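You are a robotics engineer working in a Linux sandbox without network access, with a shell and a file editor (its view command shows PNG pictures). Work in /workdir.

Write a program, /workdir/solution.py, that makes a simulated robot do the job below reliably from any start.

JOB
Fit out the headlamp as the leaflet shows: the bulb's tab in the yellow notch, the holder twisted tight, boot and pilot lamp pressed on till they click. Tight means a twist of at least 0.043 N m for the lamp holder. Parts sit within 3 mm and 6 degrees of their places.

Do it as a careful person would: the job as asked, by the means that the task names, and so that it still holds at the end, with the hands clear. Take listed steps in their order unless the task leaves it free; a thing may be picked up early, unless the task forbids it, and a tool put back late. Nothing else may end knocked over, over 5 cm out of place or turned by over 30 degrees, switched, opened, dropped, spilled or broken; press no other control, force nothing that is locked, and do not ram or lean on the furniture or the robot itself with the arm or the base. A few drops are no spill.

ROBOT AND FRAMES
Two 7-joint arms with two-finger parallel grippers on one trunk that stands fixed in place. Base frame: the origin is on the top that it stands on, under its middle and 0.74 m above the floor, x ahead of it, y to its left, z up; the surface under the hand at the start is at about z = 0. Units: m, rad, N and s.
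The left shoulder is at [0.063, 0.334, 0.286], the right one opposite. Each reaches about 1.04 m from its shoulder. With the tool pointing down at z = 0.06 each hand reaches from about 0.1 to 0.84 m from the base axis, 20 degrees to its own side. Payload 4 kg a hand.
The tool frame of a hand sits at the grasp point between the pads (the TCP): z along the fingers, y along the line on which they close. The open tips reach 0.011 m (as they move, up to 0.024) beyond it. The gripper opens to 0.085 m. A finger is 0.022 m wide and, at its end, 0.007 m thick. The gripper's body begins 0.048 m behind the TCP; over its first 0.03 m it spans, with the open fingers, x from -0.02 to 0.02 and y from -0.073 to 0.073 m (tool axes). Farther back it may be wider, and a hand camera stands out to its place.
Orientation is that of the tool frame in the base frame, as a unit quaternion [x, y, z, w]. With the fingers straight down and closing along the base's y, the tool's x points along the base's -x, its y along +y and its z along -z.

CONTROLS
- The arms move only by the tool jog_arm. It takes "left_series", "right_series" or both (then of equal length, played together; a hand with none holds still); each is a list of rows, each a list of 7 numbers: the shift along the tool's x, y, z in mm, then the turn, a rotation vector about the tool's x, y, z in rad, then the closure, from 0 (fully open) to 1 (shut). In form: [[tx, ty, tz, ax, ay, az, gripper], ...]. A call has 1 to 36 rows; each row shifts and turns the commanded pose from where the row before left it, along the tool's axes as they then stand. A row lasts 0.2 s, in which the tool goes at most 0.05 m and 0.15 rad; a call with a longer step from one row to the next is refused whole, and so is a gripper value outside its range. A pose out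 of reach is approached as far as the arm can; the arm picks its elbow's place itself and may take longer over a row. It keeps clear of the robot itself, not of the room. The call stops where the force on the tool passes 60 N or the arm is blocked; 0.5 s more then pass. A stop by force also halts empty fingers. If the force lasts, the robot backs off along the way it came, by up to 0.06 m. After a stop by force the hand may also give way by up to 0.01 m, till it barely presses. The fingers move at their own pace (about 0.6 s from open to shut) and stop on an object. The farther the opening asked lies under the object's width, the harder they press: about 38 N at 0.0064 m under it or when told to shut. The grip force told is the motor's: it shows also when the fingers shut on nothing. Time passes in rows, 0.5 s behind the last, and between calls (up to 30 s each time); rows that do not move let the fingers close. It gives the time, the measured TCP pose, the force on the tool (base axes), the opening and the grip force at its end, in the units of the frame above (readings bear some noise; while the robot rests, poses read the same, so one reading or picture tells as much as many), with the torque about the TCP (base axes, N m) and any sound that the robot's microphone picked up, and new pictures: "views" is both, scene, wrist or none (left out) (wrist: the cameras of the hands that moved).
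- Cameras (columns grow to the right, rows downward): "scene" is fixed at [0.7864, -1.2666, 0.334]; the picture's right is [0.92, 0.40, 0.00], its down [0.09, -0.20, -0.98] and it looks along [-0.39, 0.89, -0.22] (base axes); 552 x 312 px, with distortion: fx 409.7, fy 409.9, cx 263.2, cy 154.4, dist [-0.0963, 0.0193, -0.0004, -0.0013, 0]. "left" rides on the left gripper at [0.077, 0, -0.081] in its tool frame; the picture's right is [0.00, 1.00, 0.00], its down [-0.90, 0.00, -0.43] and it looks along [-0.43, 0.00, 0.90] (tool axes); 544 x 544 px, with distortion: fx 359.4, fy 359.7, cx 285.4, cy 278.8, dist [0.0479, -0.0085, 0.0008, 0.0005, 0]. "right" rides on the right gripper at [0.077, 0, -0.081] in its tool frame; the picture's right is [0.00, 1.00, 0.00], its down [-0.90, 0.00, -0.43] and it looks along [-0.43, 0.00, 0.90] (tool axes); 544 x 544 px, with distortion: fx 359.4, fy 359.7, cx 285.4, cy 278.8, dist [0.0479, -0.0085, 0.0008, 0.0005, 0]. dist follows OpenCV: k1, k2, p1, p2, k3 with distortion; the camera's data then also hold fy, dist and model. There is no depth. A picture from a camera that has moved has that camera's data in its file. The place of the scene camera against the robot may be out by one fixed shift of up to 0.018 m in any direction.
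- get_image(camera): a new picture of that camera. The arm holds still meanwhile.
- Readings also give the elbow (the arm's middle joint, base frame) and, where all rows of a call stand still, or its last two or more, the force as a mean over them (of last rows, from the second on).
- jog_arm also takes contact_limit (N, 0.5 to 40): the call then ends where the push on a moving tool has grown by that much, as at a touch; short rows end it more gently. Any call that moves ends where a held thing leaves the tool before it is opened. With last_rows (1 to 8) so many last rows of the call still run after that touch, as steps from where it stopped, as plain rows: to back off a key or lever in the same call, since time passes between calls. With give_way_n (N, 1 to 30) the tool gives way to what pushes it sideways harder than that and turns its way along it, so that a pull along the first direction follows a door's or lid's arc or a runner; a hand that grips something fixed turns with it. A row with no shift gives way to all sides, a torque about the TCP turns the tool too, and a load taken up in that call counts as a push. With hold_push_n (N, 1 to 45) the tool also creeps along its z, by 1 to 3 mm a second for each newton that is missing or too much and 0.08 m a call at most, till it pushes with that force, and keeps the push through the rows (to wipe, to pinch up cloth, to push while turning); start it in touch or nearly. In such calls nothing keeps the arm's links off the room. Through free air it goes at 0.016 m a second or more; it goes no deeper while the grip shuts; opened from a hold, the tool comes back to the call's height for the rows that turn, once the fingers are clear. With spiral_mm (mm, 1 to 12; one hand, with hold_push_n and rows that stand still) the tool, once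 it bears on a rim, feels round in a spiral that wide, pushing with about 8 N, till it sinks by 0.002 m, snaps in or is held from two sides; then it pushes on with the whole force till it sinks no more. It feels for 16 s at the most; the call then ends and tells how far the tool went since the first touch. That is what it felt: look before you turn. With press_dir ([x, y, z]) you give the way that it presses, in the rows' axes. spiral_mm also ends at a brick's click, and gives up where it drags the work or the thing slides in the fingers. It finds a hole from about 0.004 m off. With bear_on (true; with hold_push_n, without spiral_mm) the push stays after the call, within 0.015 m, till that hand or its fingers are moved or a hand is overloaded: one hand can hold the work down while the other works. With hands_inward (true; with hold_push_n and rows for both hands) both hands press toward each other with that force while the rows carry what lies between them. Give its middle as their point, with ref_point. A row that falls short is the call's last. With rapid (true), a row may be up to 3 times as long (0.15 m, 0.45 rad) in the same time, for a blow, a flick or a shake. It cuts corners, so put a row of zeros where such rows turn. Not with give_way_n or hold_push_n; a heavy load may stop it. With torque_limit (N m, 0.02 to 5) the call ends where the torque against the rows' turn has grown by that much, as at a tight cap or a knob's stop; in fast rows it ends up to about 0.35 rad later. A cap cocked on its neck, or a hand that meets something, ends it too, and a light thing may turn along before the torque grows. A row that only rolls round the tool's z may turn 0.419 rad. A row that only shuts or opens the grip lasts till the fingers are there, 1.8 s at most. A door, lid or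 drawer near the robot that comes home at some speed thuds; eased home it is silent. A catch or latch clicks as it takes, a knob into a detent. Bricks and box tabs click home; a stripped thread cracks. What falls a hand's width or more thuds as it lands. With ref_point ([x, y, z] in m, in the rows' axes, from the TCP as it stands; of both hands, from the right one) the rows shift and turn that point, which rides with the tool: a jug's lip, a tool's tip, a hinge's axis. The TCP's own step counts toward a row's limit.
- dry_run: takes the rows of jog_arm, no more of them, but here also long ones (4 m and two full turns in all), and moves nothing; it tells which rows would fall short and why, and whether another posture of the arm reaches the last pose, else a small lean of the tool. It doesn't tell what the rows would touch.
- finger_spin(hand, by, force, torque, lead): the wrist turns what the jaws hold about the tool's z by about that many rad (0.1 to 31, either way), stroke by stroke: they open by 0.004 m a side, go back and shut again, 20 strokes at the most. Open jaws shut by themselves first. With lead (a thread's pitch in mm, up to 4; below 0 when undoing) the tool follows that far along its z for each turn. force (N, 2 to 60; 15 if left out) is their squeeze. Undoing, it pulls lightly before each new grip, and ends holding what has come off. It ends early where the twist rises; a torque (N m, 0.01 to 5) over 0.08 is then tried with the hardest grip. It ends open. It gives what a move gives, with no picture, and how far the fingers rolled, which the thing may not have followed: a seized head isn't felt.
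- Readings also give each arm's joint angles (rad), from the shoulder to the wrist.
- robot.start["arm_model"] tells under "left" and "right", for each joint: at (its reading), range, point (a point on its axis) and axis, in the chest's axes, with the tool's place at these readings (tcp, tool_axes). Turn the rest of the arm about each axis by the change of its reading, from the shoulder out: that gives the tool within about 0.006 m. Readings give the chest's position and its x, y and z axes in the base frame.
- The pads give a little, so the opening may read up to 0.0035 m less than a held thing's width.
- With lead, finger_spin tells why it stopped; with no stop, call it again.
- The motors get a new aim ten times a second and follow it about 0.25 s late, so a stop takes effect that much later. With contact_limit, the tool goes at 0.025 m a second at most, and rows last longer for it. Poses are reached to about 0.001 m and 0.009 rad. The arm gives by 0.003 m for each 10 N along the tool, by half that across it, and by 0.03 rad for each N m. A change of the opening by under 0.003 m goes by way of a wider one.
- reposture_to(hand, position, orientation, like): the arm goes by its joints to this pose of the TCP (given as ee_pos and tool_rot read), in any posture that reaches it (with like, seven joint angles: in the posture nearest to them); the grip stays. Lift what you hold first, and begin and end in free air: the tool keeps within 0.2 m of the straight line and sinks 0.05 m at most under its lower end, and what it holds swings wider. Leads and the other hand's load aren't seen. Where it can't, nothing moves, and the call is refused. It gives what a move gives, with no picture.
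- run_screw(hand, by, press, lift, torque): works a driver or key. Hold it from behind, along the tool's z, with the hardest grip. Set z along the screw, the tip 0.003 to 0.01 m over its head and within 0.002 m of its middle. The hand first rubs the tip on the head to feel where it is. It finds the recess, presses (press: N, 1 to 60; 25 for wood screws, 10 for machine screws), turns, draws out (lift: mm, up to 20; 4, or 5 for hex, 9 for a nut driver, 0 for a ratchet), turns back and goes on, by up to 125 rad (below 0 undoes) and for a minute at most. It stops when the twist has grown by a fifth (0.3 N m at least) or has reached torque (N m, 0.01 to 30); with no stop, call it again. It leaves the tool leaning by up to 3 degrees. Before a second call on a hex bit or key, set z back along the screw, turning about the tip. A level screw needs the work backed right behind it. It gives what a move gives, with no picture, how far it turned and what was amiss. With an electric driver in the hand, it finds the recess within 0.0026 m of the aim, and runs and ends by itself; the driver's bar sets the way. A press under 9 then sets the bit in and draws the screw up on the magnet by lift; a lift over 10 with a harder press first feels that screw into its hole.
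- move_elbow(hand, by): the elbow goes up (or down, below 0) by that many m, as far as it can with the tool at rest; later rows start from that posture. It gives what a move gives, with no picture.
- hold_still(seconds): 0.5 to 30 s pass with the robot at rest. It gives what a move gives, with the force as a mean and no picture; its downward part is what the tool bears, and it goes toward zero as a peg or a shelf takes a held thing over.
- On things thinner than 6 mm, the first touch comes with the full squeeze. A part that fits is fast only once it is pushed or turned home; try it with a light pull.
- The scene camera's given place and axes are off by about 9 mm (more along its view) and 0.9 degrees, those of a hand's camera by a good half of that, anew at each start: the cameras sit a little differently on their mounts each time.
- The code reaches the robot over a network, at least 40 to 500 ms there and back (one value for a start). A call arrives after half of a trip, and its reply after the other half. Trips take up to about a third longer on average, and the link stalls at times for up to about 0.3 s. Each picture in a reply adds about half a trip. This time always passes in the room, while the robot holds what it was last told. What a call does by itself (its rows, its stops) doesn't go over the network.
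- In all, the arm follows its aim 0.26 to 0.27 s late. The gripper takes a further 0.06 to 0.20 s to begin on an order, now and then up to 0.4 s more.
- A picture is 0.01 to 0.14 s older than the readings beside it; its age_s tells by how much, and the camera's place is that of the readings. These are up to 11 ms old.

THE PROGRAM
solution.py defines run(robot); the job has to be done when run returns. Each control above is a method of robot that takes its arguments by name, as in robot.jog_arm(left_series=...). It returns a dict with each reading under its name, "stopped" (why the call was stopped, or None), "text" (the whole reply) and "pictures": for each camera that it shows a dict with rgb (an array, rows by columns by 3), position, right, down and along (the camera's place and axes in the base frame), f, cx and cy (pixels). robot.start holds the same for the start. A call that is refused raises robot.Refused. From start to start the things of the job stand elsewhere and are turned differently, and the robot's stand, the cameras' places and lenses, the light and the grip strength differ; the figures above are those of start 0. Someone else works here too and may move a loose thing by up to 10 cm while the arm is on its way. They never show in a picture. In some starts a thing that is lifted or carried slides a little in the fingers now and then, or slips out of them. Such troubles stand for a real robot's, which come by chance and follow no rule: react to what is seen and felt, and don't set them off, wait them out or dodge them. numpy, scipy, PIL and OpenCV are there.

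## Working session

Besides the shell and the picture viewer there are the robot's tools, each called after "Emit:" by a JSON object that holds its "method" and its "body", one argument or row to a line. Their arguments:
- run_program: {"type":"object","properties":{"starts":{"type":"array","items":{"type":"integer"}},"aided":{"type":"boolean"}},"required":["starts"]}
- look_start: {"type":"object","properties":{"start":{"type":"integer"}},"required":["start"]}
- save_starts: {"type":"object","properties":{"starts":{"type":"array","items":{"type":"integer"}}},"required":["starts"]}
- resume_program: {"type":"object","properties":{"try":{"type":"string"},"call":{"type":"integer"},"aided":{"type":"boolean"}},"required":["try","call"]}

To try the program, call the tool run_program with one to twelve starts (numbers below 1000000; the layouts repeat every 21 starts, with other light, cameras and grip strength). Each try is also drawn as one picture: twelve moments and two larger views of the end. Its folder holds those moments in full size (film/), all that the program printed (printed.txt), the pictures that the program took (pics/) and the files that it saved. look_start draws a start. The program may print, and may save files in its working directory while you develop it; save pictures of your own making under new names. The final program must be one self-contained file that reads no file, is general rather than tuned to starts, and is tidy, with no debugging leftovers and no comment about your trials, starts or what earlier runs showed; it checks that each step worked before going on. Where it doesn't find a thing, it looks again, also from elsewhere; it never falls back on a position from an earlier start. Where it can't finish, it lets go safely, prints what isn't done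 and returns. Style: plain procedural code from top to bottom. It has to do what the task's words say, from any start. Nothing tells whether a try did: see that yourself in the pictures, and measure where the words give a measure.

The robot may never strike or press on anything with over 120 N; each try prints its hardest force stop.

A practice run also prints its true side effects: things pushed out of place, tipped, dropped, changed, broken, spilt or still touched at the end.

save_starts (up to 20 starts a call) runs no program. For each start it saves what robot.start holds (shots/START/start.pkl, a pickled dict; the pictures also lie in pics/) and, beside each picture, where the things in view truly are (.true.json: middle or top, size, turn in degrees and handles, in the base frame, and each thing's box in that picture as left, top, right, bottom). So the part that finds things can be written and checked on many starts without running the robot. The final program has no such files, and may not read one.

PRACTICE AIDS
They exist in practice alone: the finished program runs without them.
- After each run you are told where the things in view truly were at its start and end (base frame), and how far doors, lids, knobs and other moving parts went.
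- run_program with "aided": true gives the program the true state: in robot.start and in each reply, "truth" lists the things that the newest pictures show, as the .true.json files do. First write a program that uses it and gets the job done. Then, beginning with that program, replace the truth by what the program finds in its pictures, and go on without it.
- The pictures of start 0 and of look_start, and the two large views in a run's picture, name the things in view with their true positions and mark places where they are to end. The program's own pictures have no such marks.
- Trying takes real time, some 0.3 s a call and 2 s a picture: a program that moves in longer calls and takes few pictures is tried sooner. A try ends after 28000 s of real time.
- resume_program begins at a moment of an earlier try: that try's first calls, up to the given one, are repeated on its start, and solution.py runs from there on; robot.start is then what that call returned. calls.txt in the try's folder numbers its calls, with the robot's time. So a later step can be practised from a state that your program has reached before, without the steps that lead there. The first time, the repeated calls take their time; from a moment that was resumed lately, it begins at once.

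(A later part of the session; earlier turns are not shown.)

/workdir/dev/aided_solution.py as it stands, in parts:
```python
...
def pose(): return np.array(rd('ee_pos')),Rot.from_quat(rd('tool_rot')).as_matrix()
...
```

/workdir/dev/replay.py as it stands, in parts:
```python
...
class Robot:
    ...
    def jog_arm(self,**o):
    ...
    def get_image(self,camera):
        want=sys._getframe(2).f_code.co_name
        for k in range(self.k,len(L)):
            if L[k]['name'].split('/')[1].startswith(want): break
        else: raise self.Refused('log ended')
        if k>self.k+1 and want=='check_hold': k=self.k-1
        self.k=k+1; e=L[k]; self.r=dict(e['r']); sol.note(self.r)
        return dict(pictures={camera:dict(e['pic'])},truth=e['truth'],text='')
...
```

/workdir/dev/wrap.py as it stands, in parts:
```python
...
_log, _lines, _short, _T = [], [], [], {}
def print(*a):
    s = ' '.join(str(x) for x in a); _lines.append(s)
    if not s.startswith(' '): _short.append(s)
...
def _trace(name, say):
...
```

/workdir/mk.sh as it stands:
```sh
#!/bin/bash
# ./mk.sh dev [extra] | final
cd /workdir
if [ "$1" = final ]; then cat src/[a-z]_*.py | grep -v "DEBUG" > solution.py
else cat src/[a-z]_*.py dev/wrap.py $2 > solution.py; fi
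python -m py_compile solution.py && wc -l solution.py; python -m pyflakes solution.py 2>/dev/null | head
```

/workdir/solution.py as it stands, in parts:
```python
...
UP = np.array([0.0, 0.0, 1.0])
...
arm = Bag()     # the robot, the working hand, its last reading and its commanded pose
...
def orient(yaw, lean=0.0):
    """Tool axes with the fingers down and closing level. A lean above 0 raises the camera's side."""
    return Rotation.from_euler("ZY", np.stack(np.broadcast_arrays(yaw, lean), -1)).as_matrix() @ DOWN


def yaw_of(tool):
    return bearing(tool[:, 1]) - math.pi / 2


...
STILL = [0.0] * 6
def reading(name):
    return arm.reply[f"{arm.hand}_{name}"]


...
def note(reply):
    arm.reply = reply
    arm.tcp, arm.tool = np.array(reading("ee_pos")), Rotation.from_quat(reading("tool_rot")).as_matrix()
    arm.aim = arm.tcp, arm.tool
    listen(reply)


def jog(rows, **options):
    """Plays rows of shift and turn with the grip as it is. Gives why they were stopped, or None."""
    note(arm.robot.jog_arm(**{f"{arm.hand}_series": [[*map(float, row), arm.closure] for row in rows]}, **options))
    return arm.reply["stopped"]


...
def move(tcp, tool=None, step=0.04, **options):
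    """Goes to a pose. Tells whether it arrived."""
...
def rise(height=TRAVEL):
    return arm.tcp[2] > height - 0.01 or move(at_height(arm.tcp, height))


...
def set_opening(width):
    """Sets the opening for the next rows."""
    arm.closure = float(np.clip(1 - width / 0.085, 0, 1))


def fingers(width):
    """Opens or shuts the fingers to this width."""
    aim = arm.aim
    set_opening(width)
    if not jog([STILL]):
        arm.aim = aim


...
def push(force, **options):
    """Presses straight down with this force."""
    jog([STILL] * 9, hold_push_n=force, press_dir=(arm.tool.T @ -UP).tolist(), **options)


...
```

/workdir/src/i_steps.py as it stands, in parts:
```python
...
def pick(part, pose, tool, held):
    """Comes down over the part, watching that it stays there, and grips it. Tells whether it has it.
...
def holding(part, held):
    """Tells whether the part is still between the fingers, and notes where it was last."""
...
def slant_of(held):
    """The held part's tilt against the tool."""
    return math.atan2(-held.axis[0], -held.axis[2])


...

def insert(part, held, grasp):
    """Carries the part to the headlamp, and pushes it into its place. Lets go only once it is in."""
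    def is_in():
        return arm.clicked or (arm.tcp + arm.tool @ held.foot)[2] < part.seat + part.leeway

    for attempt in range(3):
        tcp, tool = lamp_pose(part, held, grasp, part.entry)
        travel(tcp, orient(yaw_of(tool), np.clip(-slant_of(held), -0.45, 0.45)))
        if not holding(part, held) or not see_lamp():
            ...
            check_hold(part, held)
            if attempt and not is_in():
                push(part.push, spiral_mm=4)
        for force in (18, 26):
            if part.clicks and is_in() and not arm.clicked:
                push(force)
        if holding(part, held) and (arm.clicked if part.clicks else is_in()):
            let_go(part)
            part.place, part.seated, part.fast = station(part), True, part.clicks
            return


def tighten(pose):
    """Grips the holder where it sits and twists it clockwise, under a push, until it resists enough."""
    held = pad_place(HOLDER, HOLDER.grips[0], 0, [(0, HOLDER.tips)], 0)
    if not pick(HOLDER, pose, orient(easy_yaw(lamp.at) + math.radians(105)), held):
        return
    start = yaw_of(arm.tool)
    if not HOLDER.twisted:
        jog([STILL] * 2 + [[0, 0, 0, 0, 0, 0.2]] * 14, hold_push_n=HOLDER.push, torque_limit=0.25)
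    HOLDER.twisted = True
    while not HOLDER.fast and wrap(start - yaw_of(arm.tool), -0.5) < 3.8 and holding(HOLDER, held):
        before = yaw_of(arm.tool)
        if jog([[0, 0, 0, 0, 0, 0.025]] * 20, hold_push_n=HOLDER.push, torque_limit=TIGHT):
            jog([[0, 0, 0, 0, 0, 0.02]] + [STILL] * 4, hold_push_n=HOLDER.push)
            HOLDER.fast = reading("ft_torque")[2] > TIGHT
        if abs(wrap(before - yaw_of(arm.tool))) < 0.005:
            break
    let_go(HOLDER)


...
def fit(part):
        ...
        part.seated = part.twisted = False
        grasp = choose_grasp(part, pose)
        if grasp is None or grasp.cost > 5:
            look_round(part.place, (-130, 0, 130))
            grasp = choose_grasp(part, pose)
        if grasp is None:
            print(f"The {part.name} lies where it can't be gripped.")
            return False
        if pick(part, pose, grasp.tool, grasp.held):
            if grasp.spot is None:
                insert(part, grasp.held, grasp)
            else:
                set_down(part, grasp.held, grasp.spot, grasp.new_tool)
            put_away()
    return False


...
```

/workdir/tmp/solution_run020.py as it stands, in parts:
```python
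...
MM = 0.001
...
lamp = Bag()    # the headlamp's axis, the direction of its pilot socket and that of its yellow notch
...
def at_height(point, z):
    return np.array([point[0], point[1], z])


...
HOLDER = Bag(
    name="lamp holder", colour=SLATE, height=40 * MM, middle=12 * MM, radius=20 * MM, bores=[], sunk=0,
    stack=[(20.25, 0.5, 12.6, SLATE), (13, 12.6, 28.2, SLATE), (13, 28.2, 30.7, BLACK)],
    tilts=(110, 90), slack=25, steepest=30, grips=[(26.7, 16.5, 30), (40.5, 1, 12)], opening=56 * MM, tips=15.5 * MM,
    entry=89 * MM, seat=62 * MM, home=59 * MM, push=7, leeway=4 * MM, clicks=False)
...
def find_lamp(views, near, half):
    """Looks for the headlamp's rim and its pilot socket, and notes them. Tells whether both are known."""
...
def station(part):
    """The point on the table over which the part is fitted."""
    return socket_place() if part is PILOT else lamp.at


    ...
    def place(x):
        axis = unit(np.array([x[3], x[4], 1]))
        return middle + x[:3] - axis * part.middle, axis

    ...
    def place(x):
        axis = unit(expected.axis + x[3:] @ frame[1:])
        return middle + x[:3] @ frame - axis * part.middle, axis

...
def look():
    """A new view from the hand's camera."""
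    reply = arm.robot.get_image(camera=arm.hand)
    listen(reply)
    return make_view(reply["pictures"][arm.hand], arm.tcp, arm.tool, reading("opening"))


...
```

```bash
cd /workdir && cat dev/wrap.py; cat dev/e1.py | head -40; for d in runs/019_start{210,109,111,114,116}; do echo $d; grep -n "SCEN" $d/printed.txt | head -3; done; grep -h "truly\|headlamp" runs/019_start109/printed.txt | head -5 | cut -c1-300
```

```text
# ================================================================ development wrapper
import pickle, sys, time, builtins, traceback
np.set_printoptions(suppress=True, precision=2, linewidth=220)
DEBUG = True
_log, _lines, _short, _T = [], [], [], {}
def print(*a):
    s = ' '.join(str(x) for x in a); _lines.append(s)
    if not s.startswith(' '): _short.append(s)
_N = {'bulb': 'headlamp bulb', 'lamp holder': 'lamp holder', 'dust boot': 'dust boot', 'pilot lamp': 'pilot lamp'}
def _stack():
    f, names = sys._getframe(2), []
    while f:
        n = f.f_code.co_name
        if n not in ('run', '_run', '<module>', '<genexpr>', 'wrapped', 'jog', '_jog', 'move', '_move') and f.f_globals is globals(): names.append(n)
        f = f.f_back
    return '<'.join(names[:3])
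_cur = Bag(part=None)
def look():
    r = arm.robot.get_image(camera=arm.hand); p = dict(r['pictures'][arm.hand]); listen(r)
    v = make_view(p, arm.tcp, arm.tool, reading('opening'))
    p['png'] = cv2.imencode('.png', p.pop('rgb'))[1]
    for t in r.get('truth') or []: _T[t['name']] = t
    name = (_cur.part.name if _cur.part else '') + '/' + (lambda: _stack())().replace('look<', '').replace('<lambda><', '')
    _log.append(dict(name=name, pic=p, truth=r.get('truth'), hand=arm.hand, r={k: x for k, x in arm.reply.items() if k not in ('pictures', 'truth', 'arm_model')}))
    t = {t['name']: t for t in r.get('truth') or []}.get(_N[_cur.part.name]) if _cur.part else None
    print('  look', len(_log) - 1, name, '' if not t else 'TRUE %s yaw %s tilt %s foot %s' % (t['centre'], t['yaw'], t['tilt'], t['foot_top_z'][0]))
    return v
_jog = jog
_SKIP = ('left_', 'right_', 'chest', 'time_s', 'truth', 'stops so far', 'hardest')
def jog(rows, **o):
    s = _jog(rows, **o); r = arm.reply
    extra = [l[:110] for l in r['text'].split('\n') if not l.startswith(_SKIP) and 'joints allow' not in l]
    print('  %.1f' % r['time_s'], _stack(), len(rows), {k: x for k, x in o.items() if k != 'press_dir'} or '', np.round(arm.tcp * 1000, 1), 'yaw %.0f lean %.0f' % (np.degrees(yaw_of(arm.tool)), np.degrees(np.arctan2(arm.tool[2, 0], -arm.tool[2, 2]))), 'F', reading('ft_force'), 'Mz', reading('ft_torque')[2], 'op', reading('opening'), 'j', np.round(reading('joint angles'), 1).tolist(), extra or '')
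    if 'left the tool' in r['text']: print('t%.0f SLIP' % r['time_s'])
    elif s and 'contact' not in s and 'as much as was' not in s and 'torque' not in s and 'push' not in s: print('t%.0f STOP %s' % (r['time_s'], s[:80]))
    if 'leant' in r['text']: print('t%.0f LEANT' % r['time_s'])
    if 'spiral_mm' in o: print('spiral', extra)
    if 'out of reach' in r['text']: print('t%.0f short in %s' % (r['time_s'], _stack()))
    return s
def _trace(name, say):
    f = globals()[name]
    def wrapped(*a, **k):
        if name == 'fit': _cur.part = a[0]
        t0 = time.process_time(); out = f(*a, **k)
        s = say(a, out)
        if s is not None: print(s)
        return out
    globals()[name] = wrapped
_trace('fit', lambda a, o: None)
_trace('locate', lambda a, o: 't%.0f %s %s' % (arm.reply['time_s'], a[0].name[:6], o and '%s %s tilt %.0f q%.1f' % ('lamp' if o.on_lamp else 'at', np.round(o.foot * 1000), np.degrees(tilt_of(o)), o.quality)))
_trace('pick', lambda a, o: None if o else 'pick failed')
_trace('line_up', lambda a, o: None if o else 'line_up failed')
_trace('check_hold', lambda a, o: '   held %s slant %.1f turn %s' % (np.round(a[1].foot * 1000, 1), np.degrees(slant_of(a[1])), a[1].turn and round(np.degrees(wrap(a[1].turn)), 1)))
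_trace('find_lamp', lambda a, o: '   lamp %s %s %.1f' % (o, np.round(lamp.at * 1000, 1), np.degrees(getattr(lamp, 'yaw', 0))))
_trace('choose_grasp', lambda a, o: o and ((' ' if o.cost < 1 else '') + 'grasp cost %.1f w%.0f op%.0f lean %.0f->%.0f %s' % (o.cost, o.held.width * 1e4, o.held.opening * 1000, np.degrees(np.arctan2(o.tool[2, 0], -o.tool[2, 2])), np.degrees(np.arctan2(o.new_tool[2, 0], -o.new_tool[2, 2])), 'lamp' if o.spot is None else np.round(o.spot * 1000))))
_move = move
def move(tcp, *a, **k):
    ok = _move(tcp, *a, **k)
    if np.linalg.norm(arm.tcp - tcp) > 0.003: print('   miss', np.round((arm.tcp - tcp) * 1000, 1))
    return ok
_run = run
def run(robot):
    try:
        _run(robot)
    except Exception:
        print(traceback.format_exc()[-700:])
    finally:
        pickle.dump(_log, open('log.pkl', 'wb')); open('trace.txt', 'w').write('\n'.join(_lines))
        builtins.print('\n'.join(_short), '\nt', arm.reply['time_s'], 'cpu %.0f' % time.process_time(), 'pics', len(_log))
def unit(a): return np.array([math.cos(a),math.sin(a),0])
UP=np.array([0,0,1.])
def where(n):
    t=st.T[n]; c=np.array([*t['centre'][:2],t['foot_top_z'][0]]); y=np.radians(t['yaw'])
    if n=='headlamp bulb': c=c-0.0015*unit(y-np.pi/2)
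    return c,y
def lean_for(c):
    r=np.linalg.norm(c[:2]-base_xy())
    if r<0.27: return -math.asin((0.285-r)/0.31)
    if r>0.66: return math.asin((r-0.64)/0.31)
    return 0.
def clear_cost(c,yaw,name):
    cost=0
    for n,t in st.T.items():
        if n==name or 'foot_top_z' not in t: continue
        y=np.radians(t['yaw']); ex,ey=unit(y),unit(y+np.pi/2)
        pts=[c+unit(yaw+np.pi/2)*s*0.04+UP*0.02 for s in(-1,1)]+[c-unit(yaw)*0.11+UP*0.09]
        for q in pts:
            if q[2]>t['foot_top_z'][1]+0.01: continue
            d=q-t['centre']; h=np.array(t['size'][:2])/2
            e=np.abs([d@ex,d@ey])-h
            if n=='leaflet' and d@ey<0: e[1]+=0.45*q[2]
            cost+=max(0,0.025-np.linalg.norm(np.maximum(e,0)))*200
    return cost
def tip(w): return 0.024-0.057*(1-math.sqrt(1-min(0.8,max(0,w/2-0.005)/0.057)**2))
GR={'headlamp bulb':(0.015,0.0455,0.0065,0.04),'lamp holder':(0.027,0.024,0.0075,0.055),'dust boot':(0.048,0.013,0.007,0.072),'pilot lamp':(0.016,0.031,0.008,0.04)}
def grasp_point(n,c,R,lean):
    w,h,D,op=GR[n]; b=abs(lean); u=0.009*math.sin(b); s=(D-(0.011-u)*math.sin(b))/math.cos(b)
    return c+UP*h-R@np.array([u*np.sign(-lean),0,tip(w)-s])
def elbow_up():
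    if abs(rd('joint angles')[2])>0.55:
        st.r=st.robot.move_elbow(hand=st.hand,by=0.3); report('elbow')
def pick(n,show):
    w,h,D,op=GR[n]
    c,y=where(n); az=azim(c); lean=lean_for(c)
    R=ori(az+np.pi,lean); p=grasp_point(n,c,R,lean)
    move([*(p[:2]+0.02*unit(az)[:2]*(-1 if lean>0 else 1)),0.15],R,grip=1-op/0.085); snap(n+'/look1',show=show)
    c,y=where(n)
    if st.T[n]['tilt']>10:
        for k in (-0.7,0.7):
runs/019_start210
3:t46 SCEN drop [ 336. -330.  160.]
11:SCEN askew
runs/019_start109
2:t47 SCEN drop [ 373. -376.  158.]
10:SCEN askew
runs/019_start111
2:t57 SCEN drop [ 333. -330.  161.]
13:SCEN askew
runs/019_start114
2:t49 SCEN drop [ 373. -376.  160.]
12:SCEN askew
runs/019_start116
2:t60 SCEN drop [ 374. -375.  160.]
15:SCEN askew
```

```bash
cd /workdir && cat > dev/x_head.py <<'E'

np.set_printoptions(suppress=True, precision=2, linewidth=220)
def tell(name):
    r = arm.robot.get_image(camera=arm.hand); T = {t['name']: t for t in r['truth']}
    s = ' '.join('%s z%.1f yaw %s tilt %s |' % (n[:8], T[n]['foot_top_z'][0] * 1000, T[n]['yaw'], T[n]['tilt']) for n in ('headlamp', 'lamp holder') if n in T)
    extra = [l[:120] for l in arm.reply['text'].split('\n') if not l.startswith(('left_', 'right_', 'chest', 'time_s', 'truth', 'stops so far', 'hardest')) and 'joints allow' not in l]
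    print(name, 't%.1f' % arm.reply['time_s'], np.round(arm.tcp * 1000, 1), 'yaw %.1f' % np.degrees(yaw_of(arm.tool)), 'F', reading('ft_force'), 'Mz', reading('ft_torque')[2], 'op', reading('opening'), s, extra or '')
def begin(robot, hand, width):
    arm.robot, arm.hand, arm.clicked = robot, hand, False
    arm.shoulder = np.array([0.063, -0.334 if hand == 'right' else 0.334, 0.286])
    set_opening(width); note(robot.jog_arm(**{hand + '_series': [[0, 0, 0, 0, 0, 0, arm.closure]]}))
E
cat > dev/x1.py <<'E'
def run(robot):
    print(robot.start['text'][:900])
    begin(robot, 'right', 0.0267 - 0.011); tell('down')
    push(7); tell('pushed')
    fingers(0.056); tell('opened')
    rise(); tell('up')
E
cat src/[a-z]_*.py dev/x_head.py dev/x1.py | grep -v DEBUG > solution.py
```

```text
(no output)
```

Emit:
{"method": "resume_program", "body": {
  "try": "020_start225",
  "call": 59,
  "aided": true
}}

```text
start 225: the program ran to its end; ended at 107 s after 8 calls; force stops 0; side effects: none; picture: runs/022_start225/film.png
truly, at the start (base frame, m): headlamp middle [0.474, -0.502, 0.036], turned -45.0 degrees; headlamp bulb middle [0.368, -0.323, 0.026], turned 139.0 degrees; lamp holder middle [0.306, -0.534, 0.02], turned -82.0 degrees; dust boot middle [0.597, -0.655, 0.015], turned -54.0 degrees; pilot lamp middle [0.294, -0.447, 0.019], turned 110.0 degrees; lamp block middle [0.311, -0.382, 0.02], turned -45.0 degrees; leaflet middle [0.727, -0.355, 0.133], turned -54.0 degrees
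truly, at the end (base frame, m): headlamp middle [0.474, -0.502, 0.036], turned -45.0 degrees; lamp holder middle [0.474, -0.502, 0.082], turned 127.0 degrees; dust boot middle [0.597, -0.655, 0.015], turned -54.0 degrees; pilot lamp middle [0.294, -0.447, 0.019], turned 110.0 degrees; lamp block middle [0.311, -0.382, 0.02], turned -45.0 degrees; leaflet middle [0.727, -0.355, 0.133], turned -54.0 degrees
time_s: 99.4
left_ee_pos: [0.5355, -0.0919, 0.2653]
left_tool_rot: [-0.001, 1.0, 0.0, 0.0]
left_ft_force: [0.2, -1.0, 0.8]
left_ft_torque: [0.02, -0.01, -0.01]
left_opening: 0.0849
left_gripper_force: 0.1
left_joint angles: [0.75, 0.869, 0.089, 0.646, -0.068, 1.628, 2.443]
left_elbow: [0.2994, 0.1144, 0.5575]
right_ee_pos: [0.4749, -0.5018, 0.1098]
right_tool_rot: [-0.413, 0.908, 0.029, 0.067]
right_ft_force: [0.0, -0.5, 0.3]
right_ft_torque: [0.03, -0.01, 0.02]
right_opening: 0.0265
right_gripper_force: 24.5
right_joint angles: [-0.274, 0.559, 0.318, 1.843, -0.447, 0.784, -1.422]
right_elbow: [0.2735, -0.3964, 0.6383]
right joints allow a turn about the tool's z of: [2.269, -5.934]
chest position: [0.0, 0.0001, 0.2858]
chest axes: [[1.0, 0.0, 0.0], [0.0, 1.0, 0.0], [0.0, 0.0, 1.0]]
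down t100.3 [ 475.  -501.8  110.1] yaw 48.9 F [-0.2, 0.8, 0.0] Mz 0.02 op 0.0265 headlamp z3.0 yaw -45.0 tilt 0 | lamp hol z71.0 yaw 129.0 tilt 1 | 
pushed t103.2 [ 474.2 -502.5  100.9] yaw 48.9 F [-1.0, 0.9, 7.0] Mz 0.01 op 0.0265 headlamp z3.0 yaw -45.0 tilt 0 | lamp hol z62.0 yaw 127.0 tilt 0 | 
opened t105.3 [ 474.2 -502.5  100.8] yaw 48.9 F [-0.7, -0.1, -0.3] Mz 0.01 op 0.0564 headlamp z3.0 yaw -45.0 tilt 0 | lamp hol z62.0 yaw 127.0 tilt 0 | 
up t106.7 [ 474.2 -502.6  156.8] yaw 48.9 F [-0.2, 0.3, -0.1] Mz 0.01 op 0.0564 headlamp z3.0 yaw -45.0 tilt 0 | lamp hol z62.0 yaw 127.0 tilt 0 |
```

```bash
cd /workdir && cat > dev/x1.py <<'E'
def run(robot):
    begin(robot, 'right', 0.0267 - 0.011); tell('gripped')
    z = arm.tcp.copy(); y = yaw_of(arm.tool)
    def up_down(name):
        move(z + UP * 0.006, step=0.003); jog([STILL] * 4); tell(name + ' lifted 6')
        move(z, step=0.003); tell(name + ' down')
    up_down('as is')
    for d in (5, 10, 20):
        move(z, orient(y + math.radians(d))); up_down('ccw %d' % d)
E
cat src/[a-z]_*.py dev/x_head.py dev/x1.py | grep -v DEBUG > solution.py
```

```text
(no output)
```

Emit:
{"method": "resume_program", "body": {
  "try": "020_start225",
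  "call": 72,
  "aided": true
}}

```text
start 225: the program ran to its end; ended at 144 s after 25 calls; force stops 0; side effects: head holder is still touched; picture: runs/023_start225/film.png
truly, at the start (base frame, m): headlamp middle [0.474, -0.502, 0.036], turned -45.0 degrees; headlamp bulb middle [0.368, -0.323, 0.026], turned 139.0 degrees; lamp holder middle [0.306, -0.534, 0.02], turned -82.0 degrees; dust boot middle [0.597, -0.655, 0.015], turned -54.0 degrees; pilot lamp middle [0.294, -0.447, 0.019], turned 110.0 degrees; lamp block middle [0.311, -0.382, 0.02], turned -45.0 degrees; leaflet middle [0.727, -0.355, 0.133], turned -54.0 degrees
truly, at the end (base frame, m): headlamp middle [0.474, -0.502, 0.036], turned -24.0 degrees; lamp holder middle [0.474, -0.502, 0.082], turned 153.0 degrees; dust boot middle [0.597, -0.655, 0.015], turned -54.0 degrees; pilot lamp middle [0.294, -0.447, 0.019], turned 110.0 degrees; lamp block middle [0.311, -0.382, 0.02], turned -45.0 degrees; leaflet middle [0.727, -0.355, 0.133], turned -54.0 degrees
gripped t121.9 [ 474.5 -502.1  102.8] yaw -209.7 F [1.0, 2.2, 1.0] Mz -0.02 op 0.0267 headlamp z3.0 yaw -45.0 tilt 0 | lamp hol z62.0 yaw 127.0 tilt 0 | 
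as is lifted 6 t125.1 [ 473.4 -502.5  107.9] yaw -209.7 F [-0.1, 0.6, -0.9] Mz 0.0 op 0.0267 headlamp z3.0 yaw -45.0 tilt 0 | lamp hol z67.0 yaw 127.0 tilt 0 | 
as is down t126.6 [ 473.4 -502.6  102.9] yaw -209.7 F [-2.5, -0.6, 1.5] Mz 0.01 op 0.0267 headlamp z3.0 yaw -45.0 tilt 0 | lamp hol z62.0 yaw 129.0 tilt 0 | 
ccw 5 lifted 6 t130.8 [ 474.1 -501.8  109.1] yaw -205.0 F [0.5, -1.0, -1.0] Mz -0.03 op 0.0265 headlamp z3.0 yaw -41.0 tilt 0 | lamp hol z68.0 yaw 134.0 tilt 0 | 
ccw 5 down t132.5 [ 474.8 -502.1  103.1] yaw -205.0 F [-1.8, 1.8, -1.1] Mz -0.03 op 0.0265 headlamp z3.0 yaw -40.0 tilt 0 | lamp hol z62.0 yaw 137.0 tilt 0 | 
ccw 10 lifted 6 t136.4 [ 474.2 -502.   109.4] yaw -199.7 F [0.0, -0.7, -1.0] Mz -0.02 op 0.0265 headlamp z3.0 yaw -35.0 tilt 0 | lamp hol z68.0 yaw 142.0 tilt 0 | 
ccw 10 down t138.1 [ 473.7 -502.2  103. ] yaw -199.7 F [-2.2, 0.3, 1.4] Mz -0.02 op 0.0265 headlamp z3.0 yaw -35.0 tilt 0 | lamp hol z62.0 yaw 142.0 tilt 0 | 
ccw 20 lifted 6 t142.2 [ 474.  -501.6  108.3] yaw -189.5 F [1.7, -0.8, -0.9] Mz -0.03 op 0.0265 headlamp z3.0 yaw -25.0 tilt 0 | lamp hol z67.0 yaw 152.0 tilt 0 | 
ccw 20 down t143.6 [ 473.9 -501.8  103. ] yaw -189.5 F [-2.6, 1.8, 1.8] Mz -0.02 op 0.0265 headlamp z3.0 yaw -24.0 tilt 0 | lamp hol z62.0 yaw 153.0 tilt 0 |
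```

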